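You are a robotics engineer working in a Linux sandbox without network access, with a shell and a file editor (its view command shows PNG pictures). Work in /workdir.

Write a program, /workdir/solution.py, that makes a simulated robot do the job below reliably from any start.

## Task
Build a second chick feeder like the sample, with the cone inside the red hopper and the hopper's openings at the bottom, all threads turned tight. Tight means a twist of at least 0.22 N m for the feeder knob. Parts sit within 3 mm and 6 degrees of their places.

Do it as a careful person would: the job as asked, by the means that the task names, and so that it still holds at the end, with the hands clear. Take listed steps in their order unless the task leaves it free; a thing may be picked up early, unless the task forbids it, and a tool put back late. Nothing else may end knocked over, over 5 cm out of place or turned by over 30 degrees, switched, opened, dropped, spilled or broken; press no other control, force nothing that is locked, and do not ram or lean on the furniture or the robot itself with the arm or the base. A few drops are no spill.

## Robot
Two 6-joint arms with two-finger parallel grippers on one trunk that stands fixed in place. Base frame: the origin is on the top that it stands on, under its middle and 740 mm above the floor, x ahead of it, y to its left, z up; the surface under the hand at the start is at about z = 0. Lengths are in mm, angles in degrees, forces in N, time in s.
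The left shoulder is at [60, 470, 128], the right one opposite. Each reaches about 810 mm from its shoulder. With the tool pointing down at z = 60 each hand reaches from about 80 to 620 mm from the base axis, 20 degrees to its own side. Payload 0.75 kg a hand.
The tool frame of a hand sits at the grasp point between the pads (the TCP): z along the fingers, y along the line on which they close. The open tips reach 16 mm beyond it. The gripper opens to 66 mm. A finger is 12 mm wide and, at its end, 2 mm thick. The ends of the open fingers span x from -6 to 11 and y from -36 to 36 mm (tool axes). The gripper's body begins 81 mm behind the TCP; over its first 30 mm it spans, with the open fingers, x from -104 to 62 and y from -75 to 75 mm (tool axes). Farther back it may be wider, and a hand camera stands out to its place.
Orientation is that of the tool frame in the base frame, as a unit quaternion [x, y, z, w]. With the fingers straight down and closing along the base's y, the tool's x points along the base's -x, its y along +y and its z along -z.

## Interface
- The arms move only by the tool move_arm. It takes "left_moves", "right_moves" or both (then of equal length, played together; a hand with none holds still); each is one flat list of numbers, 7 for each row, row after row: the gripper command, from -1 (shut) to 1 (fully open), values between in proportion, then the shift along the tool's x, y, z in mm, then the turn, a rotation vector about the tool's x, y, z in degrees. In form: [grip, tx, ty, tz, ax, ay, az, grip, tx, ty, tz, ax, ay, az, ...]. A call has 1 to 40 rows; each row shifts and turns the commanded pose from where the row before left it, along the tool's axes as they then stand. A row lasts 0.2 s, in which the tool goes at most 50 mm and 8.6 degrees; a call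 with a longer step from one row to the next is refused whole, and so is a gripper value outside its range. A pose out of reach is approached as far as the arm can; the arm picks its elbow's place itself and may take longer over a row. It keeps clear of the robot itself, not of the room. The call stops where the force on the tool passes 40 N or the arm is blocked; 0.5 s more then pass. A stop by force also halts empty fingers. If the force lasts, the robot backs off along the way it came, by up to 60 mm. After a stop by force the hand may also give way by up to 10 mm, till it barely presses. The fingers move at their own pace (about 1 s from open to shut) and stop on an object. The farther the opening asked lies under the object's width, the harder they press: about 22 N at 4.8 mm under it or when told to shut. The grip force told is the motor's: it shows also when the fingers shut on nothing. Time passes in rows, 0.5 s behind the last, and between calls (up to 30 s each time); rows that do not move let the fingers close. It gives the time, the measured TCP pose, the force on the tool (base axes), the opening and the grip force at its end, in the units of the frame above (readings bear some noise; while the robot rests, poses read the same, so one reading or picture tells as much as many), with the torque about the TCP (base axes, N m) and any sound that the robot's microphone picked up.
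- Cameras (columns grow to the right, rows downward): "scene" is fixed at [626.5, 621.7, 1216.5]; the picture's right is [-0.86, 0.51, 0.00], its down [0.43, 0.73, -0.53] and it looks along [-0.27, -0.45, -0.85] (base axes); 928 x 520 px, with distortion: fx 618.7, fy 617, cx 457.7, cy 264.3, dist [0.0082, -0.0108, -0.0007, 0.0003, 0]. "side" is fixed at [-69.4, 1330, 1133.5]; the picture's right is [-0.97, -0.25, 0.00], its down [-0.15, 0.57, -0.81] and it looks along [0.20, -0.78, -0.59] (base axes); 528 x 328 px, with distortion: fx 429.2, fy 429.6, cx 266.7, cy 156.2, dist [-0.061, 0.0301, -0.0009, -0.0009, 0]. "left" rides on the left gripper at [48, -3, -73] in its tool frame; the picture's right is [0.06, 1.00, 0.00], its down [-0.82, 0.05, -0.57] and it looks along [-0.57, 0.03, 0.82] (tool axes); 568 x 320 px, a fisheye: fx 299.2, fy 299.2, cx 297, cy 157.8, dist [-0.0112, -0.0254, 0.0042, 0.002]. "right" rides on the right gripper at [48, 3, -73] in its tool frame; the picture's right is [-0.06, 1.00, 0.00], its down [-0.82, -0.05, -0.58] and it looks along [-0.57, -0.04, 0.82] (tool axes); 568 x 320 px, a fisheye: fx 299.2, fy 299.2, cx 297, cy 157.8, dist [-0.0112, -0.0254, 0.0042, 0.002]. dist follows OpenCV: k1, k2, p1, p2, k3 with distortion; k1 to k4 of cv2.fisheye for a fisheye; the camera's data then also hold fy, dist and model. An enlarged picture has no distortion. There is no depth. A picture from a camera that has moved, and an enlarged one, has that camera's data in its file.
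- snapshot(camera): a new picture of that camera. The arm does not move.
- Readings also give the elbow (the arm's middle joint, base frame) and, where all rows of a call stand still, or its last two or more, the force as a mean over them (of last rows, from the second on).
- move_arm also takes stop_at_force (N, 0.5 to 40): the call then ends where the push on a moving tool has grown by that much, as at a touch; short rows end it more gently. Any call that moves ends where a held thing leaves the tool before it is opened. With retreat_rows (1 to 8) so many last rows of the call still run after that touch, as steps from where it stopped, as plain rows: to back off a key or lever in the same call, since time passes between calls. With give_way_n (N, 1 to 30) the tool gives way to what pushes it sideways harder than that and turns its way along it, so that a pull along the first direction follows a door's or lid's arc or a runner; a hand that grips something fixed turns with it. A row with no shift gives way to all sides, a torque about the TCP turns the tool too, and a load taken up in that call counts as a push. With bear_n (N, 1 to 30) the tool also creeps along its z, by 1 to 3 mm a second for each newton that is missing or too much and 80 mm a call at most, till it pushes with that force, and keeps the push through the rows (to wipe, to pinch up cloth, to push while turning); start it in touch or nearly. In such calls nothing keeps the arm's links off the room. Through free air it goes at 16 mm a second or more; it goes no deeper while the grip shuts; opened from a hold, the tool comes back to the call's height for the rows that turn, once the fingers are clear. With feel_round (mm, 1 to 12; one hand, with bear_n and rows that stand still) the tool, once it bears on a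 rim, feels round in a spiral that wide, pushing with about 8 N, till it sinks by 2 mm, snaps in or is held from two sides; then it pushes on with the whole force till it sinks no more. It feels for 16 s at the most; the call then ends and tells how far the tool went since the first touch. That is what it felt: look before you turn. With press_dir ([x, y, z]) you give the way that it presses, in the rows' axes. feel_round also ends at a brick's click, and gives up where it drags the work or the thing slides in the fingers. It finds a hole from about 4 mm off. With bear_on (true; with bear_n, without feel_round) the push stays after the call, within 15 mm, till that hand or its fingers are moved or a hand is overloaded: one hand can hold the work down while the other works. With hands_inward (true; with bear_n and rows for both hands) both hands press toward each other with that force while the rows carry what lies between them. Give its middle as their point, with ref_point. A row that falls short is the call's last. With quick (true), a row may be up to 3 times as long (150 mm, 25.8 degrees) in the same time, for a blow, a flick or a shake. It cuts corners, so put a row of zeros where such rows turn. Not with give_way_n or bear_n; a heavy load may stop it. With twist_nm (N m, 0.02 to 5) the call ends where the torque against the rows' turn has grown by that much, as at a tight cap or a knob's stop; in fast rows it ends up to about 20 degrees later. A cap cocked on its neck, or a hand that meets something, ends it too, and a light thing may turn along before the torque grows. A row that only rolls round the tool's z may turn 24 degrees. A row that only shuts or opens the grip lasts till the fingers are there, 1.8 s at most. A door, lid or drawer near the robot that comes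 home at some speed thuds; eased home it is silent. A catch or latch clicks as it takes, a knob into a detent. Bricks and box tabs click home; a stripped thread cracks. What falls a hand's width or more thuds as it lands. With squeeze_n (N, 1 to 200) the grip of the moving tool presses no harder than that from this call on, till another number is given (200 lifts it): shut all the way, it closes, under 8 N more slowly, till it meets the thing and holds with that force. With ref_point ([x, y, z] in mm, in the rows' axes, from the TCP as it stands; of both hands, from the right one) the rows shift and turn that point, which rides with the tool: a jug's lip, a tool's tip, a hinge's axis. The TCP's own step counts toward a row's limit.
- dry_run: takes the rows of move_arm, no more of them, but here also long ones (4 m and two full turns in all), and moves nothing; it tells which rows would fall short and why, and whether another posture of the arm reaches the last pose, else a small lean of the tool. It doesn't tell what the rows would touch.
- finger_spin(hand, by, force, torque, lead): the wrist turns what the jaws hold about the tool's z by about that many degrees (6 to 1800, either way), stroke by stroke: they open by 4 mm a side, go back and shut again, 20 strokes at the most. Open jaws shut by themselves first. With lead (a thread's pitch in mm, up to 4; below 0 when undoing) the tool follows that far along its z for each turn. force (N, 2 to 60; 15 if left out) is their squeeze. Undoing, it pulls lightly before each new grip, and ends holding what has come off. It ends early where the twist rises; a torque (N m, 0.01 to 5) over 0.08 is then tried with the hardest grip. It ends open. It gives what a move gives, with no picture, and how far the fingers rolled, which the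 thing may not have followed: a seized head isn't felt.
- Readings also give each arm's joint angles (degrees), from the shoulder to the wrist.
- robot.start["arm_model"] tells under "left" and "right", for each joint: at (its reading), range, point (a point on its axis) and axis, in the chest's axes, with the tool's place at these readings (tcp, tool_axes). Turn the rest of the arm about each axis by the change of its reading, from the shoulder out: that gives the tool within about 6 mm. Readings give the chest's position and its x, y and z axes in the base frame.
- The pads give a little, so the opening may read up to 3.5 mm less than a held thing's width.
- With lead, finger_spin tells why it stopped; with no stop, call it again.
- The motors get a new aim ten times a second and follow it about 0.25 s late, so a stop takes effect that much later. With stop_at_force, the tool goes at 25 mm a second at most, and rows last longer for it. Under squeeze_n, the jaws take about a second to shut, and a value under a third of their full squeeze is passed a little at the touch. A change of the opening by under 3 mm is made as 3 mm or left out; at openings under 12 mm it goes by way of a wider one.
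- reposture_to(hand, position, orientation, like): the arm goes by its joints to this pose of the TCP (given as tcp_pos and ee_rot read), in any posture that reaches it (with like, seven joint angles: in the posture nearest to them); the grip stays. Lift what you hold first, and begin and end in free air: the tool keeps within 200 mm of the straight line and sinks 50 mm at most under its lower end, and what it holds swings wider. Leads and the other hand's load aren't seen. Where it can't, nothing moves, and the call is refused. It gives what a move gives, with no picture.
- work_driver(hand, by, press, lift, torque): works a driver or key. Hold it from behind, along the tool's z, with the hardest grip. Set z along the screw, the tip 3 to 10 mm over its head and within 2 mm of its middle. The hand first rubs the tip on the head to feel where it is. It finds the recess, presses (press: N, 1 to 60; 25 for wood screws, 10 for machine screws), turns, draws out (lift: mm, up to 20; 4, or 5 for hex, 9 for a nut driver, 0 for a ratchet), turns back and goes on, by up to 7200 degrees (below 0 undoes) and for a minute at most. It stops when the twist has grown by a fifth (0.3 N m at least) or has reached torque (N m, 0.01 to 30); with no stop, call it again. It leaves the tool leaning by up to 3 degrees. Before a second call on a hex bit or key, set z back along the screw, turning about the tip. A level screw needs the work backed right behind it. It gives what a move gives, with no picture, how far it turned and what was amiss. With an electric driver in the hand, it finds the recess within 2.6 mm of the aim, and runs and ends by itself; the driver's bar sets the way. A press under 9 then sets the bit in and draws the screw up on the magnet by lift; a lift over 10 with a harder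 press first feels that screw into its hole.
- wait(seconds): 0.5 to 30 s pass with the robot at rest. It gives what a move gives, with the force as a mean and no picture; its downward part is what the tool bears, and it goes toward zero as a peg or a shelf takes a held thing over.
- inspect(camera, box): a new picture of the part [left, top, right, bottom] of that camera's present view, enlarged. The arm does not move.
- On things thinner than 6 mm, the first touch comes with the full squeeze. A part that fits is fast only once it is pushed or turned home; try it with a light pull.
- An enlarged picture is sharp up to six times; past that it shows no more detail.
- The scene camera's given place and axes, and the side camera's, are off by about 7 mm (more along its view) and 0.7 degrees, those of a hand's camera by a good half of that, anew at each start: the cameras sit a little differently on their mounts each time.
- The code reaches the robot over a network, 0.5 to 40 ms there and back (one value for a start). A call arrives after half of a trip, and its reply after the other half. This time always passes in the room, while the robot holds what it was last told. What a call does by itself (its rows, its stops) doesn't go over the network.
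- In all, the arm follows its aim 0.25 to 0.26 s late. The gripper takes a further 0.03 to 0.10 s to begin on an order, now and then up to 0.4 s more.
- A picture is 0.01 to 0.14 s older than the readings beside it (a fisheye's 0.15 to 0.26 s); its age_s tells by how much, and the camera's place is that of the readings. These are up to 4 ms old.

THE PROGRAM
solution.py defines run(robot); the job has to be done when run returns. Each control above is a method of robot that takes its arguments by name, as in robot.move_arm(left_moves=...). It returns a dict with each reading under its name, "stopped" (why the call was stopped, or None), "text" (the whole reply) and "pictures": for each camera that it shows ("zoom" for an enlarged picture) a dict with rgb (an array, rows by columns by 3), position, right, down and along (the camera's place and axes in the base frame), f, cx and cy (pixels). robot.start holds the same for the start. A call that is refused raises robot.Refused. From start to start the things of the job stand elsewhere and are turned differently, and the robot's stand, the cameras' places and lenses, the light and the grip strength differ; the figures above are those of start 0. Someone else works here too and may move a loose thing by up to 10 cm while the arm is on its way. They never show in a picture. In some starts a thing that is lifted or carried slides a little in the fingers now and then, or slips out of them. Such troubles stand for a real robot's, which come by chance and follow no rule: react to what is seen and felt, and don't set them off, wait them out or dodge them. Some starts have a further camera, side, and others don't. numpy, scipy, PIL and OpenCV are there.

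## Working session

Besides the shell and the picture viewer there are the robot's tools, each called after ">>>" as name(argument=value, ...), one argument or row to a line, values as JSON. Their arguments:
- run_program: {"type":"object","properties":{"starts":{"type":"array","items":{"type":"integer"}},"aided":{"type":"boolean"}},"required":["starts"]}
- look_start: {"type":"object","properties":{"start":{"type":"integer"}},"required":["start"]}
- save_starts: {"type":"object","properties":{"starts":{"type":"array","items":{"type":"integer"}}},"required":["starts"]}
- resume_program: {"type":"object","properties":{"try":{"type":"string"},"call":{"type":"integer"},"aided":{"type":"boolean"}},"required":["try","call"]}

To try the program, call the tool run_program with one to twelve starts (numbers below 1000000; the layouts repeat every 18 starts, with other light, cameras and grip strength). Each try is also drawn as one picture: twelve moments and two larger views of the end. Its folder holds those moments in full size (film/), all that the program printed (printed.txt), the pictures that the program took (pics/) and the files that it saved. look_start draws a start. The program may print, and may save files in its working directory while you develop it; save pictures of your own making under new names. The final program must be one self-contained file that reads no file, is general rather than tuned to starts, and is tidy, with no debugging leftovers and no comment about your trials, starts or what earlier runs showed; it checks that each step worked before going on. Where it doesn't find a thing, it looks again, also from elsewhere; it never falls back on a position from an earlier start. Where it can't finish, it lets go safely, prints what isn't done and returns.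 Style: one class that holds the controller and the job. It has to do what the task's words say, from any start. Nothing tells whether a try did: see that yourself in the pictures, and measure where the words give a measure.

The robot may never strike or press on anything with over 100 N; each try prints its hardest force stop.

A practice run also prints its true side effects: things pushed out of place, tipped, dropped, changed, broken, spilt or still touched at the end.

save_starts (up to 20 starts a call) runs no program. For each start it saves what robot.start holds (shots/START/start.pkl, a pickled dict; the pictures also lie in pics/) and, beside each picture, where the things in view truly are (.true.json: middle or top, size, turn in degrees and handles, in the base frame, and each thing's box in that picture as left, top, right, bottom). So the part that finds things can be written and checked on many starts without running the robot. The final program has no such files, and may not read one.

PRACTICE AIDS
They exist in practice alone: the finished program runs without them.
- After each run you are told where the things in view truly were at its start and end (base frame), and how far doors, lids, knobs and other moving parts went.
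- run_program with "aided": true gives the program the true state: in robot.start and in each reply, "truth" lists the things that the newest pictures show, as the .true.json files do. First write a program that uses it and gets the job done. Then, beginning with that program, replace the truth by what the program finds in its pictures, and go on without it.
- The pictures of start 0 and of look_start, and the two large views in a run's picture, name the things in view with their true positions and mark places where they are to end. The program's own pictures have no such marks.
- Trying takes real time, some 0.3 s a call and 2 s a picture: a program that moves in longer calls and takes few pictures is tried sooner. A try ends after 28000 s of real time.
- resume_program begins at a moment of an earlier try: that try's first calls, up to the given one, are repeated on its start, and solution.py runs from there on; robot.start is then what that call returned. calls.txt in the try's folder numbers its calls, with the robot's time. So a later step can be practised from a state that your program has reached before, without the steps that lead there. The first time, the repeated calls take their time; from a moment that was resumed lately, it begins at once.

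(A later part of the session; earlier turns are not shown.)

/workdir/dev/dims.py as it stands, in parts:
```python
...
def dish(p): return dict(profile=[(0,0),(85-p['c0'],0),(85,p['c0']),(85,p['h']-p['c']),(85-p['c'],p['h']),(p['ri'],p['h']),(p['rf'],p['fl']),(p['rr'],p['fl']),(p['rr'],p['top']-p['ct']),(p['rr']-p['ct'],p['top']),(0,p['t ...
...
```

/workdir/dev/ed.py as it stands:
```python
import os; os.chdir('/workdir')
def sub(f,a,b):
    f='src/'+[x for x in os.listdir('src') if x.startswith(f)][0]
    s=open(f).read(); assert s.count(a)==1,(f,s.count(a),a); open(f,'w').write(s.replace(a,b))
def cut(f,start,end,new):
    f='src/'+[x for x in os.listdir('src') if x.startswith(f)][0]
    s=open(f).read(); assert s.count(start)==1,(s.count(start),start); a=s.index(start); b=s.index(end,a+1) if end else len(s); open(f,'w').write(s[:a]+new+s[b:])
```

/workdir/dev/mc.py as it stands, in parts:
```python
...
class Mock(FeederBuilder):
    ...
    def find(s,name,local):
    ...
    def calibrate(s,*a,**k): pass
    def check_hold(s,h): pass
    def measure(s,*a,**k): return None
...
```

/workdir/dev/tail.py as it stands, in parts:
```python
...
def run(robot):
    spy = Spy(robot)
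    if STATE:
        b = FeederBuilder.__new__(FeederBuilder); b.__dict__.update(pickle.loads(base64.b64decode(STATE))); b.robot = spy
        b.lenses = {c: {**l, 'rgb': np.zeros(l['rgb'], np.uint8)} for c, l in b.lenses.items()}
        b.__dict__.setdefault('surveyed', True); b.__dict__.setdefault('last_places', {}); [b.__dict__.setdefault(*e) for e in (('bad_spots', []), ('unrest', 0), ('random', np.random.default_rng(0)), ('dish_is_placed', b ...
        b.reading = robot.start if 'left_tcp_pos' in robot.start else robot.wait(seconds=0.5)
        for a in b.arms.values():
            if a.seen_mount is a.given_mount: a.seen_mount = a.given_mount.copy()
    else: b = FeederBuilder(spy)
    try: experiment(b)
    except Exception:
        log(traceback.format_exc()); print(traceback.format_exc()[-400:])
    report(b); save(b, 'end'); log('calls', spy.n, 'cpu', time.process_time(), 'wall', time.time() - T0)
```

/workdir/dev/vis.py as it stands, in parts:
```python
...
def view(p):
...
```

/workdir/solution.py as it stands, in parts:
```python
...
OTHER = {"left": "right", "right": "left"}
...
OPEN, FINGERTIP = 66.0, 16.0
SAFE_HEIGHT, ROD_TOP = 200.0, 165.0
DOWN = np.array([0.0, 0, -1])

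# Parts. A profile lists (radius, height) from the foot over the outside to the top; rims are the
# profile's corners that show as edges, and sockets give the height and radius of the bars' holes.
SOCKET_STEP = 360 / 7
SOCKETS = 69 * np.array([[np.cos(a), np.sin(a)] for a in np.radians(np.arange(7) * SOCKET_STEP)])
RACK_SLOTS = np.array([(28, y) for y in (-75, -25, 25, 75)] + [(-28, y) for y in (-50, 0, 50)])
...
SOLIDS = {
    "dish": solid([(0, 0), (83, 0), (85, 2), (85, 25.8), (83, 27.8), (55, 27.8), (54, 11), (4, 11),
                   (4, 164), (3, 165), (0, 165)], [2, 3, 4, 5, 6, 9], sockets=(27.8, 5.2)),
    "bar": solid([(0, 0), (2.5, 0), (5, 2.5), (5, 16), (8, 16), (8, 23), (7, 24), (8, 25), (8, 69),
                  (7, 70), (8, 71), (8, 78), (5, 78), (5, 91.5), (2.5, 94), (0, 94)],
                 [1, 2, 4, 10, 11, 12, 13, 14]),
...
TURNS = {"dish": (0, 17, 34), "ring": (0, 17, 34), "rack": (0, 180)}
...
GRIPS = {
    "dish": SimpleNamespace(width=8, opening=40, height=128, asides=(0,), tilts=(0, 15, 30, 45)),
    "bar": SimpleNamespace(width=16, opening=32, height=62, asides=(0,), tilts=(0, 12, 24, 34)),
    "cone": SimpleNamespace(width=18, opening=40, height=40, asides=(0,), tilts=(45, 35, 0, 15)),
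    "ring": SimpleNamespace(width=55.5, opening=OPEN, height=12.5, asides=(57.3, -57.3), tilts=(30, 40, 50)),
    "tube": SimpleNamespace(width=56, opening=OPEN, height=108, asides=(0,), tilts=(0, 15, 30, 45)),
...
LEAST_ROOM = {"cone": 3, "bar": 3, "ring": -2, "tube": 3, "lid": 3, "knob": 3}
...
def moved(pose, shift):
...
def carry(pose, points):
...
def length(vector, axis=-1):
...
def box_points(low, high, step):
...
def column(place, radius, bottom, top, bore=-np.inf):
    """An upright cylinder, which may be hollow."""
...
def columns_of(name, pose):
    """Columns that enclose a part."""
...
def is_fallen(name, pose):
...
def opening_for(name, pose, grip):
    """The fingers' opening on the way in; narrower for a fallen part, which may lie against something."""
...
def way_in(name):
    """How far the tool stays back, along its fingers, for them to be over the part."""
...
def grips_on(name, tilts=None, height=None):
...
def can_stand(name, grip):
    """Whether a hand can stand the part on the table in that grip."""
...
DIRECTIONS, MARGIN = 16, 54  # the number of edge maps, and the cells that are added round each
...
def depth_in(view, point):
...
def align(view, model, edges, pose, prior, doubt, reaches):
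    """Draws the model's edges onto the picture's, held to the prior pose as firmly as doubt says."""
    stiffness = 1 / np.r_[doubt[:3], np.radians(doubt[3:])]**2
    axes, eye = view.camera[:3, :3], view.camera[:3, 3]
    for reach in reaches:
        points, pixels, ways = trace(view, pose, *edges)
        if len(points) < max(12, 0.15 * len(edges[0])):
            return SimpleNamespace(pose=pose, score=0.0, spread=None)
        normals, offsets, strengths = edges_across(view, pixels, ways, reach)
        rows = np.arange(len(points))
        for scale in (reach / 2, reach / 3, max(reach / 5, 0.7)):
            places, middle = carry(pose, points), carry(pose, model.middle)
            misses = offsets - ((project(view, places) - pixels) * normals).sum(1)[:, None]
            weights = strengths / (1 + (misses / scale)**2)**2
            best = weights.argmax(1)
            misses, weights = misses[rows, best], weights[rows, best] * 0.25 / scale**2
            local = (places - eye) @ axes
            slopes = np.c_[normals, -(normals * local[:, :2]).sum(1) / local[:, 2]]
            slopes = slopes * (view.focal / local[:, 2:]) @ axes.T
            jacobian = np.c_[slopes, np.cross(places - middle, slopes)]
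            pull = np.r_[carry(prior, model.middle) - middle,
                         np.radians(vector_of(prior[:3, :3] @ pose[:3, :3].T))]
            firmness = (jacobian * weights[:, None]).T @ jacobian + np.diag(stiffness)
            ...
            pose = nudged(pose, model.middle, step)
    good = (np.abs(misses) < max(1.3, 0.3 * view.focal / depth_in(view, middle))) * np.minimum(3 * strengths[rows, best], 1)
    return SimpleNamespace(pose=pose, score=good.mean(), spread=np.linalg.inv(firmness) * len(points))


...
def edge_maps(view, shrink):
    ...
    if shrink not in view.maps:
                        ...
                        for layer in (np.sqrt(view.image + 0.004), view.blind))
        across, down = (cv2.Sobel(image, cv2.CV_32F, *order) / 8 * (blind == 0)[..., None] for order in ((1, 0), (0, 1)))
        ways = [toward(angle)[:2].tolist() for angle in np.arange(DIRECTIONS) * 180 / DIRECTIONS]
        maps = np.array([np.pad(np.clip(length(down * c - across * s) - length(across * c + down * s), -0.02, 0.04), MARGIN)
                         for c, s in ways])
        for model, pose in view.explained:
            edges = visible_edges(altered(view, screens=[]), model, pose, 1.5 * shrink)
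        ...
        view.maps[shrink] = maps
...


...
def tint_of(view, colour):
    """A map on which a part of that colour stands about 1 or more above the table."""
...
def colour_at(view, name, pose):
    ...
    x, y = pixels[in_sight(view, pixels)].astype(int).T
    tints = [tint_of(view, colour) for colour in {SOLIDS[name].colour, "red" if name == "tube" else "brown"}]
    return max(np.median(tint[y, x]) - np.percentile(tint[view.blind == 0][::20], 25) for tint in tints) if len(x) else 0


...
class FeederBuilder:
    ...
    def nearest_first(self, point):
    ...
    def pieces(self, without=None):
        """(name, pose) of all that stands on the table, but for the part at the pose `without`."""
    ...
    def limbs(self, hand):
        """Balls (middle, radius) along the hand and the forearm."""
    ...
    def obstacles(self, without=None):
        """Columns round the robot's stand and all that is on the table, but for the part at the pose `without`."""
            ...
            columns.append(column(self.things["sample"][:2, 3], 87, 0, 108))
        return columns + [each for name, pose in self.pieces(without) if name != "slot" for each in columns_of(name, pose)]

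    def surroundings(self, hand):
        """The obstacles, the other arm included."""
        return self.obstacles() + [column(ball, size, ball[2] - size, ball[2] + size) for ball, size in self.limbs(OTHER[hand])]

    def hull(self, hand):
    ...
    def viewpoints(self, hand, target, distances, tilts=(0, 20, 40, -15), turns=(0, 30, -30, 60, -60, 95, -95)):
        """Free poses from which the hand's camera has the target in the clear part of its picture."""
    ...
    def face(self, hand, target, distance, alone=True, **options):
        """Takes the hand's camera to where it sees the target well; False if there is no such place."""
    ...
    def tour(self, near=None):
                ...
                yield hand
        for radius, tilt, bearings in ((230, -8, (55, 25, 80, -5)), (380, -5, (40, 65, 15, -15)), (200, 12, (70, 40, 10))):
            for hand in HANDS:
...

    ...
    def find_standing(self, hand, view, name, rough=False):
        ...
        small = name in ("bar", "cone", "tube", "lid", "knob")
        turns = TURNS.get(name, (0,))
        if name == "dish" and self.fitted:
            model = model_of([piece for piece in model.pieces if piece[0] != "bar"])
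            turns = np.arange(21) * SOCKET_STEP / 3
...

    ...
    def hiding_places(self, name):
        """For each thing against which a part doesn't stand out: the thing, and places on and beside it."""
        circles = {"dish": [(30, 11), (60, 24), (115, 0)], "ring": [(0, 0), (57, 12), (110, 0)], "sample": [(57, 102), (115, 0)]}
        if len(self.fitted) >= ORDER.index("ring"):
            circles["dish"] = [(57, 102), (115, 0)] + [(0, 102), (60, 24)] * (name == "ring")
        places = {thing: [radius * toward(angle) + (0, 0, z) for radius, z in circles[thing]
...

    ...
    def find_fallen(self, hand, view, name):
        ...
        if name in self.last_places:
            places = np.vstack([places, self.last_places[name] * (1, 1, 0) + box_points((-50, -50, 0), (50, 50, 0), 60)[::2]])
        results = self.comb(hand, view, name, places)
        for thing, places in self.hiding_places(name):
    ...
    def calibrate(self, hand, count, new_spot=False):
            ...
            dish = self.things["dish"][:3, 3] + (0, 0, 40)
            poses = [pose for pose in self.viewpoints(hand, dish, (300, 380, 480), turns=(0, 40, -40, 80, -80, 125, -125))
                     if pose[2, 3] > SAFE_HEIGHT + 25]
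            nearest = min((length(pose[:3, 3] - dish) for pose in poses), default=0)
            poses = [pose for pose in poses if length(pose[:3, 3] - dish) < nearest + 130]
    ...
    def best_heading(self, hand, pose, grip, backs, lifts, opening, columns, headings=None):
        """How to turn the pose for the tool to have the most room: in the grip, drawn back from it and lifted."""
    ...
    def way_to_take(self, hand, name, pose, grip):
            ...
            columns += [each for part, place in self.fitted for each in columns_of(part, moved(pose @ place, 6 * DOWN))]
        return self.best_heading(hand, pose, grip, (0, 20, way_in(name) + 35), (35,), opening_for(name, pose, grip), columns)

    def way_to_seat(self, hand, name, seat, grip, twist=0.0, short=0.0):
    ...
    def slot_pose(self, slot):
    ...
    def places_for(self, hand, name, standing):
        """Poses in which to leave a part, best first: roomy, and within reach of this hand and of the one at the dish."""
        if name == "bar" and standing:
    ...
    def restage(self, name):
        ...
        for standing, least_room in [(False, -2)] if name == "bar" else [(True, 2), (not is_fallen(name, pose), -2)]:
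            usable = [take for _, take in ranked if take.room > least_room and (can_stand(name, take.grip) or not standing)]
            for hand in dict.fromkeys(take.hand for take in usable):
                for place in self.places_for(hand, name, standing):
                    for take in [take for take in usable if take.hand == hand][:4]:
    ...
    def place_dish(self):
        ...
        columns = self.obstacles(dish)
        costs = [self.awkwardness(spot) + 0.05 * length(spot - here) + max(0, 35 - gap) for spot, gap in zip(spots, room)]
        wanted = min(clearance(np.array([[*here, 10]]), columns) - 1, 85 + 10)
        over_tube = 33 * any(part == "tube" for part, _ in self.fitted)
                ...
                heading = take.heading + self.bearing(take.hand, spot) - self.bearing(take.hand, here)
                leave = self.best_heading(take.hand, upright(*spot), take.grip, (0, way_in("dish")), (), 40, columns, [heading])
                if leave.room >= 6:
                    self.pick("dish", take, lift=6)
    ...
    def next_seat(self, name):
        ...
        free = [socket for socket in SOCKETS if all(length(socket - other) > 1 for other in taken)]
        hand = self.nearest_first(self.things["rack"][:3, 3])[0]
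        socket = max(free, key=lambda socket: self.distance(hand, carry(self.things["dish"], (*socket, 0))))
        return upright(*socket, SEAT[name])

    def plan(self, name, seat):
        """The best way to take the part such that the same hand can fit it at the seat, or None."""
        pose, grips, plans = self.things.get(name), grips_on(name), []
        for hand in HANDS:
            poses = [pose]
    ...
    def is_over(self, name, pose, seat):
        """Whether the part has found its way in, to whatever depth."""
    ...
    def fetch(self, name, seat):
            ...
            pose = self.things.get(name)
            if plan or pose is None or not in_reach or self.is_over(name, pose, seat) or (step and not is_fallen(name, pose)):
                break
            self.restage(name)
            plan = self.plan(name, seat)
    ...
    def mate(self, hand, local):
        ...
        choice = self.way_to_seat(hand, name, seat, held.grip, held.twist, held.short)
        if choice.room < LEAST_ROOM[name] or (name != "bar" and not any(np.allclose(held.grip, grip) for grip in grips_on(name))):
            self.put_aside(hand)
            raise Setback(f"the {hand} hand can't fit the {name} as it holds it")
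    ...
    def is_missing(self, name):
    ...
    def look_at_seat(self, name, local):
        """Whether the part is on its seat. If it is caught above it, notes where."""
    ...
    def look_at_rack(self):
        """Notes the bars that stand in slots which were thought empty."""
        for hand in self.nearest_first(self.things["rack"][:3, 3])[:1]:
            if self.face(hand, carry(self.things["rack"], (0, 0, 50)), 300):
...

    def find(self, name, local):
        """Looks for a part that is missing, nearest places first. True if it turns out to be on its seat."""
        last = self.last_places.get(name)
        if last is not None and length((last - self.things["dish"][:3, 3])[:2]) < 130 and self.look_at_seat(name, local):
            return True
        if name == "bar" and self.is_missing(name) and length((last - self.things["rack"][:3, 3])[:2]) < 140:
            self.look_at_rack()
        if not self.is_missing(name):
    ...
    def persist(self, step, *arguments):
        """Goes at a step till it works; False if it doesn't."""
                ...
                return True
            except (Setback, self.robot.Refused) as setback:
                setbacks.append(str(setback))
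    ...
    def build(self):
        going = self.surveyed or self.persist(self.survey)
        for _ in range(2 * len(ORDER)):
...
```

```bash
cd /workdir/dev; cat > e23.py <<'E'
from ed import *
sub('b_', '''    good = (np.abs(misses) < max(1.3, 0.3 * view.focal / depth_in(view, middle))) * np.minimum(3 * strengths[rows, best], 1)
''', '''    tolerance = max(1.3, 0.3 * view.focal / depth_in(view, middle))
    good = (np.abs(misses) < tolerance) * np.minimum(3 * strengths[rows, best], 1)
''')
sub('b_', '''        across, down = (cv2.Sobel(image, cv2.CV_32F, *order) / 8 * (blind == 0)[..., None] for order in ((1, 0), (0, 1)))
''', '''        across, down = (cv2.Sobel(image, cv2.CV_32F, *order) / 8 * (blind == 0)[..., None]
                        for order in ((1, 0), (0, 1)))
''')
sub('b_', '''        maps = np.array([np.pad(np.clip(length(down * c - across * s) - length(across * c + down * s), -0.02, 0.04), MARGIN)
                         for c, s in ways])
''', '''        maps = [length(down * c - across * s) - length(across * c + down * s) for c, s in ways]
        maps = np.array([np.pad(np.clip(each, -0.02, 0.04), MARGIN) for each in maps])
''')
sub('b_', '''    tints = [tint_of(view, colour) for colour in {SOLIDS[name].colour, "red" if name == "tube" else "brown"}]
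    return max(np.median(tint[y, x]) - np.percentile(tint[view.blind == 0][::20], 25) for tint in tints) if len(x) else 0
''', '''    if not len(x):
        return 0.0
    tints = [tint_of(view, colour) for colour in {SOLIDS[name].colour, "red" if name == "tube" else "brown"}]
    return max(np.median(tint[y, x]) - np.percentile(tint[view.blind == 0][::20], 25) for tint in tints)
''')
sub('c_', '''        return columns + [each for name, pose in self.pieces(without) if name != "slot" for each in columns_of(name, pose)]
''', '''        parts = [(name, pose) for name, pose in self.pieces(without) if name != "slot"]
        return columns + [each for name, pose in parts for each in columns_of(name, pose)]
''')
sub('c_', '''        return self.obstacles() + [column(ball, size, ball[2] - size, ball[2] + size) for ball, size in self.limbs(OTHER[hand])]
''', '''        limbs = [column(ball, size, ball[2] - size, ball[2] + size) for ball, size in self.limbs(OTHER[hand])]
        return self.obstacles() + limbs
''')
sub('a_', '''SAFE_HEIGHT, ROD_TOP''', '''OUTLOOKS = ((230, -8, (55, 25, 80, -5)), (380, -5, (40, 65, 15, -15)), (200, 12, (70, 40, 10)))  # radius, tilt, bearings
SAFE_HEIGHT, ROD_TOP''') if 0 else None
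sub('a_', '''DOWN = np.array([0.0, 0, -1])
''', '''DOWN = np.array([0.0, 0, -1])

# Where a hand looks over the table from: its distance from the shoulder, its tilt and its bearings.
OUTLOOKS = ((230, -8, (55, 25, 80, -5)), (380, -5, (40, 65, 15, -15)), (200, 12, (70, 40, 10)))
''')
sub('d_', '''in ((230, -8, (55, 25, 80, -5)), (380, -5, (40, 65, 15, -15)), (200, 12, (70, 40, 10))):''', 'in OUTLOOKS:')
sub('d_', '''(110, 0)], "sample": [(57, 102), (115, 0)]}
''', '''(110, 0)],
                   "sample": [(57, 102), (115, 0)]}
''')
sub('d_', '''            places = np.vstack([places, self.last_places[name] * (1, 1, 0) + box_points((-50, -50, 0), (50, 50, 0), 60)[::2]])
''', '''            around = box_points((-50, -50, 0), (50, 50, 0), 60)[::2]
            places = np.vstack([places, self.last_places[name] * (1, 1, 0) + around])
''')
sub('d_', '''            poses = [pose for pose in self.viewpoints(hand, dish, (300, 380, 480), turns=(0, 40, -40, 80, -80, 125, -125))
                     if pose[2, 3] > SAFE_HEIGHT + 25]
''', '''            poses = self.viewpoints(hand, dish, (300, 380, 480), turns=(0, 40, -40, 80, -80, 125, -125))
            poses = [pose for pose in poses if pose[2, 3] > SAFE_HEIGHT + 25]
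''')
sub('e_', '''        return self.best_heading(hand, pose, grip, (0, 20, way_in(name) + 35), (35,), opening_for(name, pose, grip), columns)
''', '''        backs = 0, 20, way_in(name) + 35
        return self.best_heading(hand, pose, grip, backs, (35,), opening_for(name, pose, grip), columns)
''')
sub('e_', '''"""Poses in which to leave a part, best first: roomy, and within reach of this hand and of the one at the dish."""''',
    '''"""Poses in which to leave a part, best first: roomy, and in reach of this hand and the one at the dish."""''')
sub('e_', '''            usable = [take for _, take in ranked if take.room > least_room and (can_stand(name, take.grip) or not standing)]
''', '''            usable = [take for _, take in ranked
                      if take.room > least_room and (can_stand(name, take.grip) or not standing)]
''')
sub('z_', '''max(0, 35 - gap) for spot, gap in zip(spots, room)]''', '''max(0, 35 - gap)
                 for spot, gap in zip(spots, room)]''')
sub('z_', '''take.grip, (0, way_in("dish")), (), 40, columns, [heading])''', '''take.grip, (0, way_in("dish")), (),
                                          GRIPS["dish"].opening, columns, [heading])''')
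sub('z_', '''            if plan or pose is None or not in_reach or self.is_over(name, pose, seat) or (step and not is_fallen(name, pose)):
                break
''', '''            if plan or pose is None or not in_reach:
                break
            if self.is_over(name, pose, seat) or (step and not is_fallen(name, pose)):
                break
''')
sub('z_', '''        if choice.room < LEAST_ROOM[name] or (name != "bar" and not any(np.allclose(held.grip, grip) for grip in grips_on(name))):
''', '''        grip_suits = name == "bar" or any(np.allclose(held.grip, grip) for grip in grips_on(name))
        if choice.room < LEAST_ROOM[name] or not grip_suits:
''')
sub('z_', '''            turns = TURNS.get(name, (0,))
            found = self.measure(hand, name, moved(seat, (0, 0, 6)), 20, (5, 5, 15, 6, 6, 10), turns, own=seat, least=0.7)
''', '''            found = self.measure(hand, name, moved(seat, (0, 0, 6)), 20, (5, 5, 15, 6, 6, 10), TURNS.get(name, (0,)),
                                 own=seat, least=0.7)
''')
cut('z_', '''        for hand in self.nearest_first(self.things["rack"][:3, 3])[:1]:''', '''    def find(self''', '''        hand = self.nearest_first(self.things["rack"][:3, 3])[0]
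        if self.face(hand, carry(self.things["rack"], (0, 0, 50)), 300):
            for slot in [slot for slot in RACK_SLOTS.tolist() if slot not in self.slots]:
                pose = self.slot_pose(slot)
                if self.measure(hand, "bar", pose, 4, (3, 3, 1.2, 1, 1, 1), own=pose, least=0.7):
                    self.slots.append(slot)

''')
sub('z_', '''        if last is not None and length((last - self.things["dish"][:3, 3])[:2]) < 130 and self.look_at_seat(name, local):
            return True
        if name == "bar" and self.is_missing(name) and length((last - self.things["rack"][:3, 3])[:2]) < 140:
''', '''        away = {thing: np.inf if last is None else length((last - self.things[thing][:3, 3])[:2])
                for thing in ("dish", "rack")}
        if away["dish"] < 130 and self.look_at_seat(name, local):
            return True
        if name == "bar" and self.is_missing(name) and away["rack"] < 140:
''')
sub('z_', '''going = self.surveyed or self.persist(self.survey)''', '''going = self.persist(self.survey)''')
sub('z_', '''            except (Setback, self.robot.Refused) as setback:''', '''            except (Setback, self.robot.Refused, np.linalg.LinAlgError) as setback:''')
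E
python3 e23.py; cd ..; sed -i "s/    def check_hold(s,h): pass/    def check_hold(s,h): pass\n    def survey(s): pass/" dev/mc.py; sed -i "s/^        b.reading = robot.start if/        FeederBuilder.survey = lambda self: None\n        b.reading = robot.start if/" dev/tail.py; python3 dev/build.py final;  awk '{ if (length($0) > 120) print FILENAME":"FNR": "$0 }' src/*.py; python3 /tmp/t/unused.py; python3 dev/mc.py 0 3 md; grep -o "PLANS=.*" runs/049_start4/solution.py; grep -m1 "^plan" runs/049_start4/log.txt runs/049_start11/log.txt runs/049_start16/log.txt
```

```text
unused def run
unused def __init__
unused method __init__
0 ok 19s
1 ok 23s
2 ok 20s
PLANS={(318.4, 271.0): {0: 54, 8: 44, 10: 45, 11: 52}, (321.7, 143.9): {0: 42, 8: 48, 10: 50, 11: 31}, (317.8, 153.3): {0: 25, 8: 33, 10: 33, 11: 51}, (285.2, 209.5): {0: 53, 8: 24, 10: 39, 11: 50}, (305.7, 175.8): {0: 28, 8: 49, 10: 27, 11: 38}, (304.3, 179.5): {0: 50, 8: 33, 10: 34, 11: 32}, (341.8, 83.2): {0: 47, 8: 32, 10: 55, 11: 38}, (327.6, 130.4): {0: 39, 8: 40, 10: 42, 11: 41}, (394.8, 470.7): {0: 40, 8: 55, 10: 49, 11: 49}, (360.0, 290.3): {0: 46, 8: 43, 10: 34, 11: 55}, (359.6, 212.0): {0: 38, 8: 30, 10: 51, 11: 29}, (361.1, 208.6): {0: 51, 8: 43, 10: 27, 11: 25}}
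runs/049_start4/log.txt:plan {0: 25, 8: 33, 10: 33, 11: 51}
runs/049_start11/log.txt:plan {0: 39, 8: 40, 10: 42, 11: 41}
runs/049_start16/log.txt:plan {0: 38, 8: 30, 10: 51, 11: 29}
```

```bash
cd /workdir; python3 dev/mk9.py "{4:{0: 25, 8: 33, 10: 33, 11: 51},11:{0: 39, 8: 40, 10: 42, 11: 41},16:{0: 38, 8: 30, 10: 51, 11: 29},0:{0:12,9:30,11:18},2:{3:35,8:15,9:45},3:{0:18,9:14,10:20},5:{7:22,9:38,11:12},6:{8:20,9:55,10:12},8:{0:8,9:22,11:24},12:{1:45,8:10,9:33,10:16},14:{0:22,9:48,11:8},15:{5:14,8:25,9:26,10:24}}"; python3 dev/build.py x9.py; cd /tmp/t && python3 /workdir/dev/smoke.py | tail -5
```

```text
Setback: slipped.
Setback: slipped.
The feeder is built and its knob is tight.
0.9117
```

>>> run_program(
  starts=[4,11,16,0,2,3,5,6,8,12,14,15],
  aided=true,
)

```text
start 4: the program ran to its end; ended at 1415 s after 880 calls; force stops 0; side effects: none; picture: runs/050_start4/film.png
truly, at the start (base frame, mm): feeder dish middle [213.0, -11.0, 83.0], turned -45.0 degrees; guard bar middle [263.0, 325.0, 51.0], turned -90.0 degrees; guard bar middle [263.0, 275.0, 51.0], turned -90.0 degrees; guard bar middle [263.0, 225.0, 51.0], turned -90.0 degrees; guard bar middle [263.0, 175.0, 51.0], turned -90.0 degrees; guard bar middle [207.0, 300.0, 51.0], turned -90.0 degrees; guard bar middle [207.0, 250.0, 51.0], turned -90.0 degrees; guard bar middle [207.0, 200.0, 51.0], turned -90.0 degrees; spreader cone middle [372.0, 177.0, 24.0], turned 70.0 degrees; guard ring middle [254.0, -295.0, 6.0], turned -90.0 degrees; hopper tube middle [421.0, 333.0, 63.0], turned 12.0 degrees; hopper lid middle [456.0, -158.0, 12.0], turned 166.0 degrees; feeder knob middle [409.0, 16.0, 16.0], turned -31.0 degrees; sample feeder middle [570.0, 140.0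, 91.0], turned -80.0 degrees; sample sign middle [560.0, -90.0, 30.0], turned -94.0 degrees
truly, at the end (base frame, mm): feeder dish middle [224.0, 1.0, 83.0], turned 8.0 degrees; guard bar middle [292.0, 11.0, 59.0], turned -52.0 degrees; guard bar middle [259.0, 60.0, 59.0], turned -13.0 degrees; guard bar middle [200.0, 65.0, 59.0], turned -67.0 degrees; guard bar middle [158.0, 22.0, 59.0], turned -53.0 degrees; guard bar middle [274.0, -47.0, 59.0], turned -58.0 degrees; guard bar middle [218.0, -68.0, 59.0], turned -86.0 degrees; guard bar middle [167.0, -37.0, 59.0], turned -25.0 degrees; spreader cone middle [225.0, 1.0, 34.0], turned -159.0 degrees; guard ring middle [225.0, 1.0, 96.0], turned 8.0 degrees; hopper tube middle [225.0, 1.0, 72.0], turned 13.0 degrees; hopper lid middle [225.0, 1.0, 139.0], turned -88.0 degrees; feeder knob middle [224.0, 1.0, 166.0], turned -11.0 degrees; oyster shell tin middle [648.0, 323.0, 593.0], turned -80.0 degrees
Setback: the cone isn't between the fingers any more.
Setback: the fingers didn't get round the cone.
Setback: the ring isn't between the fingers any more.
Setback: the lid isn't between the fingers any more.
The feeder is built and its knob is tight.

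start 11: the program ran to its end; ended at 1159 s after 657 calls; force stops 0; side effects: newfeeder knob on the floor; picture: runs/050_start11/film.png
truly, at the start (base frame, mm): feeder dish middle [276.0, 35.0, 83.0], turned 8.0 degrees; guard bar middle [313.0, 325.0, 51.0], turned -90.0 degrees; guard bar middle [313.0, 275.0, 51.0], turned -90.0 degrees; guard bar middle [313.0, 225.0, 51.0], turned -90.0 degrees; guard bar middle [313.0, 175.0, 51.0], turned -90.0 degrees; guard bar middle [257.0, 300.0, 51.0], turned -90.0 degrees; guard bar middle [257.0, 250.0, 51.0], turned -90.0 degrees; guard bar middle [257.0, 200.0, 51.0], turned -90.0 degrees; spreader cone middle [435.0, 246.0, 24.0], turned -178.0 degrees; guard ring middle [179.0, -248.0, 6.0], turned 166.0 degrees; hopper tube middle [96.0, 228.0, 63.0], turned 173.0 degrees; hopper lid middle [435.0, -22.0, 12.0], turned -96.0 degrees; feeder knob middle [329.0, -313.0, 16.0], turned 163.0 degrees; sample sign middle [610.0, -90.0, 30.0], turned -94.0 degrees; sample feeder middle [620.0, 140.0, 91.0], turned -80.0 degrees
truly, at the end (base frame, mm): feeder dish middle [278.0, 34.0, 83.0], turned 9.0 degrees; guard bar middle [273.0, -35.0, 59.0], turned -99.0 degrees; guard bar middle [221.0, -5.0, 59.0], turned -153.0 degrees; guard bar middle [212.0, 54.0, 59.0], turned -86.0 degrees; guard bar middle [252.0, 98.0, 59.0], turned -100.0 degrees; guard bar middle [329.0, -13.0, 59.0], turned -108.0 degrees; guard bar middle [347.0, 44.0, 59.0], turned -56.0 degrees; guard bar middle [312.0, 94.0, 59.0], turned -120.0 degrees; spreader cone middle [278.0, 34.0, 34.0], turned 47.0 degrees; guard ring middle [278.0, 34.0, 96.0], turned 163.0 degrees; hopper tube middle [278.0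, 34.0, 73.0], turned -169.0 degrees; hopper lid middle [278.0, 34.0, 140.0], turned -131.0 degrees; feeder knob middle [444.0, -1495.0, -724.0], turned -157.0 degrees
Setback: the cone isn't between the fingers any more.
Setback: the ring isn't between the fingers any more.
Setback: the lid isn't between the fingers any more.
Setback: the knob isn't between the fingers any more.
Not done. Still to fit: knob.

start 16: the program ran to its end; ended at 1893 s after 1019 calls; force stops 0; side effects: none; picture: runs/050_start16/film.png
truly, at the start (base frame, mm): feeder dish middle [169.0, -4.0, 83.0], turned 92.0 degrees; guard bar middle [313.0, 325.0, 51.0], turned -90.0 degrees; guard bar middle [313.0, 275.0, 51.0], turned -90.0 degrees; guard bar middle [313.0, 225.0, 51.0], turned -90.0 degrees; guard bar middle [313.0, 175.0, 51.0], turned -90.0 degrees; guard bar middle [257.0, 300.0, 51.0], turned -90.0 degrees; guard bar middle [257.0, 250.0, 51.0], turned -90.0 degrees; guard bar middle [257.0, 200.0, 51.0], turned -90.0 degrees; spreader cone middle [429.0, 199.0, 24.0], turned 152.0 degrees; guard ring middle [180.0, -264.0, 6.0], turned -131.0 degrees; hopper tube middle [415.0, 300.0, 63.0], turned 178.0 degrees; hopper lid middle [453.0, -250.0, 12.0], turned -12.0 degrees; feeder knob middle [534.0, -71.0, 16.0], turned 26.0 degrees; sample feeder middle [620.0, 140.0, 91.0], turned -80.0 degrees; sample sign middle [610.0, -90.0, 30.0], turned -94.0 degrees
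truly, at the end (base frame, mm): feeder dish middle [151.0, -18.0, 83.0], turned 142.0 degrees; guard bar middle [182.0, -80.0, 59.0], turned -61.0 degrees; guard bar middle [122.0, -81.0, 59.0], turned 34.0 degrees; guard bar middle [84.0, -35.0, 59.0], turned -49.0 degrees; guard bar middle [97.0, 23.0, 59.0], turned -60.0 degrees; guard bar middle [219.0, -32.0, 59.0], turned -69.0 degrees; guard bar middle [205.0, 25.0, 59.0], turned -17.0 degrees; guard bar middle [151.0, 50.0, 59.0], turned -98.0 degrees; spreader cone middle [151.0, -19.0, 34.0], turned 90.0 degrees; guard ring middle [151.0, -18.0, 96.0], turned 90.0 degrees; hopper tube middle [152.0, -18.0, 72.0], turned 179.0 degrees; hopper lid middle [151.0, -19.0, 139.0], turned -130.0 degrees; feeder knob middle [151.0, -18.0, 166.0], turned 6.0 degrees
Setback: the cone isn't between the fingers any more.
Setback: the ring isn't between the fingers any more.
Setback: the lid isn't between the fingers any more.
Setback: the lid isn't between the fingers any more.
Setback: the lid stands upside down.
Setback: the lid isn't between the fingers any more.
Setback: the knob isn't between the fingers any more.
The feeder is built and its knob is tight.

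start 0: the program ran to its end; ended at 1385 s after 788 calls; force stops 0; side effects: newfeeder knob on the floor; picture: runs/050_start0/film.png
truly, at the start (base frame, mm): feeder dish middle [454.0, -128.0, 83.0], turned 85.0 degrees; guard bar middle [313.0, 325.0, 51.0], turned -90.0 degrees; guard bar middle [313.0, 275.0, 51.0], turned -90.0 degrees; guard bar middle [313.0, 225.0, 51.0], turned -90.0 degrees; guard bar middle [313.0, 175.0, 51.0], turned -90.0 degrees; guard bar middle [257.0, 300.0, 51.0], turned -90.0 degrees; guard bar middle [257.0, 250.0, 51.0], turned -90.0 degrees; guard bar middle [257.0, 200.0, 51.0], turned -90.0 degrees; spreader cone middle [406.0, 189.0, 24.0], turned -44.0 degrees; guard ring middle [194.0, -271.0, 6.0], turned 143.0 degrees; hopper tube middle [482.0, 387.0, 63.0], turned -151.0 degrees; hopper lid middle [227.0, -59.0, 12.0], turned -122.0 degrees; feeder knob middle [360.0, -393.0, 16.0], turned -58.0 degrees; sample feeder middle [620.0, 140.0, 91.0], turned -80.0 degrees; sample sign middle [610.0, -90.0, 30.0], turned -94.0 degrees
truly, at the end (base frame, mm): 
Setback: the cone isn't between the fingers any more.
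Setback: the tube isn't between the fingers any more.
Setback: the knob isn't where it was.
Setback: the knob isn't between the fingers any more.
Not done. Still to fit: knob.

start 2: the program ran to its end; ended at 1552 s after 969 calls; force stops 0; side effects: none; picture: runs/050_start2/film.png
truly, at the start (base frame, mm): feeder dish middle [315.0, 35.0, 83.0], turned -158.0 degrees; guard bar middle [313.0, 325.0, 51.0], turned -90.0 degrees; guard bar middle [313.0, 275.0, 51.0], turned -90.0 degrees; guard bar middle [313.0, 225.0, 51.0], turned -90.0 degrees; guard bar middle [313.0, 175.0, 51.0], turned -90.0 degrees; guard bar middle [257.0, 300.0, 51.0], turned -90.0 degrees; guard bar middle [257.0, 250.0, 51.0], turned -90.0 degrees; guard bar middle [257.0, 200.0, 51.0], turned -90.0 degrees; spreader cone middle [437.0, 209.0, 24.0], turned -30.0 degrees; guard ring middle [340.0, -353.0, 6.0], turned -91.0 degrees; hopper tube middle [136.0, 163.0, 63.0], turned -101.0 degrees; hopper lid middle [299.0, -159.0, 12.0], turned 77.0 degrees; feeder knob middle [439.0, -139.0, 16.0], turned 159.0 degrees; sample feeder middle [620.0, 140.0, 91.0], turned -80.0 degrees; sample sign middle [610.0, -90.0, 30.0], turned -94.0 degrees
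truly, at the end (base frame, mm): feeder dish middle [308.0, 44.0, 83.0], turned -88.0 degrees; guard bar middle [364.0, 4.0, 59.0], turned 8.0 degrees; guard bar middle [311.0, -24.0, 59.0], turned 30.0 degrees; guard bar middle [256.0, -1.0, 59.0], turned -26.0 degrees; guard bar middle [240.0, 57.0, 59.0], turned -24.0 degrees; guard bar middle [374.0, 62.0, 59.0], turned -50.0 degrees; guard bar middle [335.0, 108.0, 59.0], turned 172.0 degrees; guard bar middle [276.0, 105.0, 59.0], turned -60.0 degrees; spreader cone middle [309.0, 45.0, 34.0], turned 88.0 degrees; guard ring middle [308.0, 45.0, 96.0], turned -36.0 degrees; hopper tube middle [309.0, 45.0, 72.0], turned -14.0 degrees; hopper lid middle [309.0, 45.0, 139.0], turned -174.0 degrees; feeder knob middle [308.0, 44.0, 166.0], turned 156.0 degrees
Setback: the bar isn't between the fingers any more.
Setback: the bar doesn't find its way in.
Setback: the ring isn't between the fingers any more.
Setback: the ring isn't between the fingers any more.
Setback: the tube isn't between the fingers any more.
The feeder is built and its knob is tight.

start 3: the program ran to its end; ended at 1452 s after 871 calls; force stops 0; side effects: none; picture: runs/050_start3/film.png
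truly, at the start (base frame, mm): feeder dish middle [277.0, -94.0, 83.0], turned 60.0 degrees; guard bar middle [263.0, 275.0, 51.0], turned -90.0 degrees; guard bar middle [263.0, 225.0, 51.0], turned -90.0 degrees; guard bar middle [263.0, 175.0, 51.0], turned -90.0 degrees; guard bar middle [263.0, 125.0, 51.0], turned -90.0 degrees; guard bar middle [207.0, 250.0, 51.0], turned -90.0 degrees; guard bar middle [207.0, 200.0, 51.0], turned -90.0 degrees; guard bar middle [207.0, 150.0, 51.0], turned -90.0 degrees; spreader cone middle [422.0, 143.0, 24.0], turned 139.0 degrees; guard ring middle [245.0, -361.0, 6.0], turned 97.0 degrees; hopper tube middle [103.0, 304.0, 63.0], turned -121.0 degrees; hopper lid middle [441.0, -265.0, 12.0], turned 61.0 degrees; feeder knob middle [455.0, -153.0, 16.0], turned -115.0 degrees; sample feeder middle [570.0, 90.0, 91.0], turned -80.0 degrees; sample sign middle [560.0, -140.0, 30.0], turned -94.0 degrees
truly, at the end (base frame, mm): feeder dish middle [166.0, -35.0, 83.0], turned 37.0 degrees; guard bar middle [233.0, -52.0, 59.0], turned -88.0 degrees; guard bar middle [222.0, 6.0, 59.0], turned -143.0 degrees; guard bar middle [169.0, 34.0, 59.0], turned -146.0 degrees; guard bar middle [135.0, -96.0, 59.0], turned -125.0 degrees; guard bar middle [99.0, -48.0, 59.0], turned -163.0 degrees; guard bar middle [114.0, 10.0, 59.0], turned -101.0 degrees; guard bar middle [194.0, -98.0, 59.0], turned -103.0 degrees; spreader cone middle [167.0, -35.0, 34.0], turned 142.0 degrees; guard ring middle [167.0, -34.0, 96.0], turned 140.0 degrees; hopper tube middle [167.0, -35.0, 72.0], turned -149.0 degrees; hopper lid middle [167.0, -35.0, 139.0], turned 54.0 degrees; feeder knob middle [166.0, -35.0, 166.0], turned -128.0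 degrees
Setback: the cone isn't between the fingers any more.
Setback: the cone isn't between the fingers any more.
Setback: the tube isn't between the fingers any more.
Setback: the lid isn't between the fingers any more.
Setback: the lid isn't between the fingers any more.
The feeder is built and its knob is tight.

start 5: the program ran to its end; ended at 1164 s after 646 calls; force stops 0; side effects: none; picture: runs/050_start5/film.png
truly, at the start (base frame, mm): feeder dish middle [297.0, 47.0, 83.0], turned -32.0 degrees; guard bar middle [313.0, 375.0, 51.0], turned -90.0 degrees; guard bar middle [313.0, 325.0, 51.0], turned -90.0 degrees; guard bar middle [313.0, 275.0, 51.0], turned -90.0 degrees; guard bar middle [313.0, 225.0, 51.0], turned -90.0 degrees; guard bar middle [257.0, 350.0, 51.0], turned -90.0 degrees; guard bar middle [257.0, 300.0, 51.0], turned -90.0 degrees; guard bar middle [257.0, 250.0, 51.0], turned -90.0 degrees; spreader cone middle [449.0, 214.0, 24.0], turned -46.0 degrees; guard ring middle [330.0, -215.0, 6.0], turned 112.0 degrees; hopper tube middle [401.0, 344.0, 63.0], turned -109.0 degrees; hopper lid middle [510.0, 17.0, 12.0], turned 36.0 degrees; feeder knob middle [521.0, -134.0, 16.0], turned -129.0 degrees; sample sign middle [610.0, -40.0, 30.0], turned -94.0 degrees; sample feeder middle [620.0, 190.0, 91.0], turned -80.0 degrees
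truly, at the end (base frame, mm): feeder dish middle [299.0, 44.0, 83.0], turned -32.0 degrees; guard bar middle [251.0, -4.0, 59.0], turned -136.0 degrees; guard bar middle [364.0, 68.0, 59.0], turned -36.0 degrees; guard bar middle [321.0, 110.0, 59.0], turned -119.0 degrees; guard bar middle [263.0, 103.0, 59.0], turned 13.0 degrees; guard bar middle [307.0, -24.0, 59.0], turned -77.0 degrees; guard bar middle [359.0, 8.0, 59.0], turned -106.0 degrees; guard bar middle [230.0, 52.0, 59.0], turned -80.0 degrees; spreader cone middle [299.0, 44.0, 34.0], turned -176.0 degrees; guard ring middle [301.0, 46.0, 96.0], turned 174.0 degrees; hopper tube middle [288.0, 38.0, 145.0], turned -148.0 degrees; hopper lid middle [510.0, 17.0, 12.0], turned 36.0 degrees; feeder knob middle [521.0, -134.0, 16.0], turned -129.0 degrees
Setback: the bar isn't between the fingers any more.
Setback: the tube isn't between the fingers any more.
Not done. Still to fit: tube, lid, knob.

start 6: the program ran to its end; ended at 1313 s after 808 calls; force stops 0; side effects: none; picture: runs/050_start6/film.png
truly, at the start (base frame, mm): feeder dish middle [227.0, 48.0, 83.0], turned -88.0 degrees; guard bar middle [313.0, 425.0, 51.0], turned -90.0 degrees; guard bar middle [313.0, 375.0, 51.0], turned -90.0 degrees; guard bar middle [313.0, 325.0, 51.0], turned -90.0 degrees; guard bar middle [313.0, 275.0, 51.0], turned -90.0 degrees; guard bar middle [257.0, 400.0, 51.0], turned -90.0 degrees; guard bar middle [257.0, 350.0, 51.0], turned -90.0 degrees; guard bar middle [257.0, 300.0, 51.0], turned -90.0 degrees; spreader cone middle [418.0, 226.0, 24.0], turned -173.0 degrees; guard ring middle [411.0, -294.0, 6.0], turned 19.0 degrees; hopper tube middle [137.0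, 331.0, 63.0], turned 161.0 degrees; hopper lid middle [415.0, 68.0, 12.0], turned -77.0 degrees; feeder knob middle [523.0, 20.0, 16.0], turned -76.0 degrees; sample sign middle [610.0, 10.0, 30.0], turned -94.0 degrees; sample feeder middle [620.0, 240.0, 91.0], turned -80.0 degrees
truly, at the end (base frame, mm): feeder dish middle [231.0, 47.0, 83.0], turned -158.0 degrees; guard bar middle [172.0, 81.0, 59.0], turned 148.0 degrees; guard bar middle [221.0, 115.0, 59.0], turned -155.0 degrees; guard bar middle [300.0, 43.0, 59.0], turned -179.0 degrees; guard bar middle [278.0, 98.0, 59.0], turned 165.0 degrees; guard bar middle [168.0, 21.0, 59.0], turned -153.0 degrees; guard bar middle [212.0, -20.0, 59.0], turned -167.0 degrees; guard bar middle [271.0, -10.0, 59.0], turned -135.0 degrees; spreader cone middle [232.0, 47.0, 34.0], turned -177.0 degrees; guard ring middle [232.0, 47.0, 96.0], turned -4.0 degrees; hopper tube middle [232.0, 48.0, 72.0], turned 80.0 degrees; hopper lid middle [232.0, 47.0, 139.0], turned -168.0 degrees; feeder knob middle [231.0, 47.0, 166.0], turned 154.0 degrees
Setback: the ring isn't between the fingers any more.
Setback: the tube isn't between the fingers any more.
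Setback: the lid isn't between the fingers any more.
The feeder is built and its knob is tight.

start 8: the program ran to its end; ended at 1444 s after 890 calls; force stops 0; side effects: none; picture: runs/050_start8/film.png
truly, at the start (base frame, mm): feeder dish middle [244.0, -47.0, 83.0], turned -97.0 degrees; guard bar middle [263.0, 325.0, 51.0], turned -90.0 degrees; guard bar middle [263.0, 275.0, 51.0], turned -90.0 degrees; guard bar middle [263.0, 225.0, 51.0], turned -90.0 degrees; guard bar middle [263.0, 175.0, 51.0], turned -90.0 degrees; guard bar middle [207.0, 300.0, 51.0], turned -90.0 degrees; guard bar middle [207.0, 250.0, 51.0], turned -90.0 degrees; guard bar middle [207.0, 200.0, 51.0], turned -90.0 degrees; spreader cone middle [377.0, 222.0, 24.0], turned 83.0 degrees; guard ring middle [316.0, -312.0, 6.0], turned -95.0 degrees; hopper tube middle [121.0, 173.0, 63.0], turned 104.0 degrees; hopper lid middle [461.0, -39.0, 12.0], turned -126.0 degrees; feeder knob middle [452.0, -259.0, 16.0], turned 73.0 degrees; sample feeder middle [570.0, 140.0, 91.0], turned -80.0 degrees; sample sign middle [560.0, -90.0, 30.0], turned -94.0 degrees
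truly, at the end (base frame, mm): feeder dish middle [194.0, 49.0, 83.0], turned 69.0 degrees; guard bar middle [219.0, 113.0, 59.0], turned 80.0 degrees; guard bar middle [260.0, 69.0, 59.0], turned 27.0 degrees; guard bar middle [251.0, 10.0, 59.0], turned 92.0 degrees; guard bar middle [199.0, -20.0, 59.0], turned 61.0 degrees; guard bar middle [159.0, 108.0, 59.0], turned 54.0 degrees; guard bar middle [125.0, 59.0, 59.0], turned 99.0 degrees; guard bar middle [143.0, 2.0, 59.0], turned 42.0 degrees; spreader cone middle [193.0, 49.0, 34.0], turned -128.0 degrees; guard ring middle [193.0, 48.0, 96.0], turned 120.0 degrees; hopper tube middle [193.0, 48.0, 72.0], turned 89.0 degrees; hopper lid middle [194.0, 49.0, 139.0], turned 72.0 degrees; feeder knob middle [194.0, 49.0, 166.0], turned 104.0 degrees
Setback: the cone isn't between the fingers any more.
Setback: the tube isn't between the fingers any more.
Setback: the knob isn't between the fingers any more.
The feeder is built and its knob is tight.

start 12: the program ran to its end; ended at 1756 s after 993 calls; force stops 0; side effects: none; picture: runs/050_start12/film.png
truly, at the start (base frame, mm): feeder dish middle [324.0, 13.0, 83.0], turned 121.0 degrees; guard bar middle [313.0, 325.0, 51.0], turned -90.0 degrees; guard bar middle [313.0, 275.0, 51.0], turned -90.0 degrees; guard bar middle [313.0, 225.0, 51.0], turned -90.0 degrees; guard bar middle [313.0, 175.0, 51.0], turned -90.0 degrees; guard bar middle [257.0, 300.0, 51.0], turned -90.0 degrees; guard bar middle [257.0, 250.0, 51.0], turned -90.0 degrees; guard bar middle [257.0, 200.0, 51.0], turned -90.0 degrees; spreader cone middle [480.0, 320.0, 24.0], turned 129.0 degrees; guard ring middle [228.0, -245.0, 6.0],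 turned -99.0 degrees; hopper tube middle [219.0, 373.0, 63.0], turned 88.0 degrees; hopper lid middle [522.0, -334.0, 12.0], turned -121.0 degrees; feeder knob middle [504.0, -55.0, 16.0], turned -9.0 degrees; sample feeder middle [620.0, 140.0, 91.0], turned -80.0 degrees; sample sign middle [610.0, -90.0, 30.0], turned -94.0 degrees
truly, at the end (base frame, mm): feeder dish middle [283.0, 45.0, 83.0], turned 142.0 degrees; guard bar middle [314.0, -16.0, 59.0], turned -51.0 degrees; guard bar middle [254.0, -17.0, 59.0], turned -118.0 degrees; guard bar middle [216.0, 29.0, 59.0], turned -42.0 degrees; guard bar middle [228.0, 88.0, 59.0], turned -68.0 degrees; guard bar middle [350.0, 31.0, 59.0], turned -69.0 degrees; guard bar middle [336.0, 89.0, 59.0], turned -30.0 degrees; guard bar middle [282.0, 114.0, 59.0], turned -101.0 degrees; spreader cone middle [282.0, 46.0, 34.0], turned 103.0 degrees; guard ring middle [282.0, 45.0, 96.0], turned -63.0 degrees; hopper tube middle [282.0, 45.0, 72.0], turned -25.0 degrees; hopper lid middle [282.0, 45.0, 139.0], turned 174.0 degrees; feeder knob middle [283.0, 45.0, 166.0], turned -32.0 degrees
Setback: the bar isn't between the fingers any more.
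Setback: the ring isn't between the fingers any more.
Setback: the tube isn't between the fingers any more.
Setback: the fingers didn't get round the tube.
Setback: the fingers didn't get round the tube.
Setback: the lid isn't between the fingers any more.
The feeder is built and its knob is tight.

start 14: the program ran to its end; ended at 1263 s after 691 calls; force stops 0; side effects: none; picture: runs/050_start14/film.png
truly, at the start (base frame, mm): feeder dish middle [217.0, 8.0, 83.0], turned -17.0 degrees; guard bar middle [313.0, 425.0, 51.0], turned -90.0 degrees; guard bar middle [313.0, 375.0, 51.0], turned -90.0 degrees; guard bar middle [313.0, 325.0, 51.0], turned -90.0 degrees; guard bar middle [313.0, 275.0, 51.0], turned -90.0 degrees; guard bar middle [257.0, 400.0, 51.0], turned -90.0 degrees; guard bar middle [257.0, 350.0, 51.0], turned -90.0 degrees; guard bar middle [257.0, 300.0, 51.0], turned -90.0 degrees; spreader cone middle [427.0, 229.0, 24.0], turned -145.0 degrees; guard ring middle [466.0, -274.0, 6.0], turned 72.0 degrees; hopper tube middle [436.0, 404.0, 63.0], turned 108.0 degrees; hopper lid middle [227.0, -180.0, 12.0], turned 116.0 degrees; feeder knob middle [456.0, -46.0, 16.0], turned -166.0 degrees; sample feeder middle [620.0, 240.0, 91.0], turned -80.0 degrees; sample sign middle [610.0, 10.0, 30.0], turned -94.0 degrees
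truly, at the end (base frame, mm): feeder dish middle [220.0, 7.0, 83.0], turned -17.0 degrees; guard bar middle [286.0, -14.0, 59.0], turned -85.0 degrees; guard bar middle [277.0, 45.0, 59.0], turned -146.0 degrees; guard bar middle [170.0, 54.0, 59.0], turned -106.0 degrees; guard bar middle [226.0, 76.0, 59.0], turned -116.0 degrees; guard bar middle [245.0, -58.0, 59.0], turned -126.0 degrees; guard bar middle [186.0, -53.0, 59.0], turned -120.0 degrees; guard bar middle [152.0, -3.0, 59.0], turned -68.0 degrees; spreader cone middle [220.0, 7.0, 34.0], turned 22.0 degrees; guard ring middle [221.0, 7.0, 96.0], turned 137.0 degrees; hopper tube middle [203.0, 10.0, 151.0], turned 56.0 degrees; hopper lid middle [227.0, -180.0, 12.0], turned 116.0 degrees; feeder knob middle [456.0, -46.0, 16.0], turned -166.0 degrees; sample feeder middle [620.0, 240.0, 91.0], turned -80.0 degrees
Setback: the cone isn't where it was.
Setback: the cone isn't between the fingers any more.
Setback: the tube isn't between the fingers any more.
Not done. Still to fit: tube, lid, knob.

start 15: the program ran to its end; ended at 1233 s after 693 calls; force stops 0; side effects: none; picture: runs/050_start15/film.png
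truly, at the start (base frame, mm): feeder dish middle [345.0, 79.0, 83.0], turned 9.0 degrees; guard bar middle [313.0, 375.0, 51.0], turned -90.0 degrees; guard bar middle [313.0, 325.0, 51.0], turned -90.0 degrees; guard bar middle [313.0, 275.0, 51.0], turned -90.0 degrees; guard bar middle [313.0, 225.0, 51.0], turned -90.0 degrees; guard bar middle [257.0, 350.0, 51.0], turned -90.0 degrees; guard bar middle [257.0, 300.0, 51.0], turned -90.0 degrees; guard bar middle [257.0, 250.0, 51.0], turned -90.0 degrees; spreader cone middle [411.0, 323.0, 24.0], turned -146.0 degrees; guard ring middle [135.0, -195.0, 6.0], turned 11.0 degrees; hopper tube middle [82.0, 84.0, 63.0], turned -43.0 degrees; hopper lid middle [430.0, -134.0, 12.0], turned -13.0 degrees; feeder knob middle [532.0, -144.0, 16.0], turned -104.0 degrees; sample sign middle [610.0, -40.0, 30.0], turned -94.0 degrees; sample feeder middle [620.0, 190.0, 91.0], turned -80.0 degrees
truly, at the end (base frame, mm): feeder dish middle [346.0, 80.0, 83.0], turned 10.0 degrees; guard bar middle [414.0, 92.0, 59.0], turned -58.0 degrees; guard bar middle [290.0, 40.0, 59.0], turned -138.0 degrees; guard bar middle [280.0, 98.0, 59.0], turned -78.0 degrees; guard bar middle [319.0, 143.0, 59.0], turned -98.0 degrees; guard bar middle [398.0, 34.0, 59.0], turned -111.0 degrees; guard bar middle [343.0, 10.0, 59.0], turned -91.0 degrees; guard bar middle [379.0, 140.0, 59.0], turned -91.0 degrees; spreader cone middle [347.0, 79.0, 34.0], turned -131.0 degrees; guard ring middle [347.0, 79.0, 96.0], turned 61.0 degrees; hopper tube middle [133.0, 70.0, 28.0], turned 111.0 degrees; hopper lid middle [430.0, -134.0, 12.0], turned -13.0 degrees; feeder knob middle [532.0, -144.0, 16.0], turned -104.0 degrees
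Setback: the bar isn't between the fingers any more.
Setback: the bar isn't between the fingers any more.
Setback: the ring isn't between the fingers any more.
Setback: the tube isn't between the fingers any more.
Setback: the left hand has no free way.
Setback: the left hand has no free way.
Setback: the left hand has no free way.
Setback: the left hand has no free way.
Not done. Still to fit: tube, lid, knob.
```

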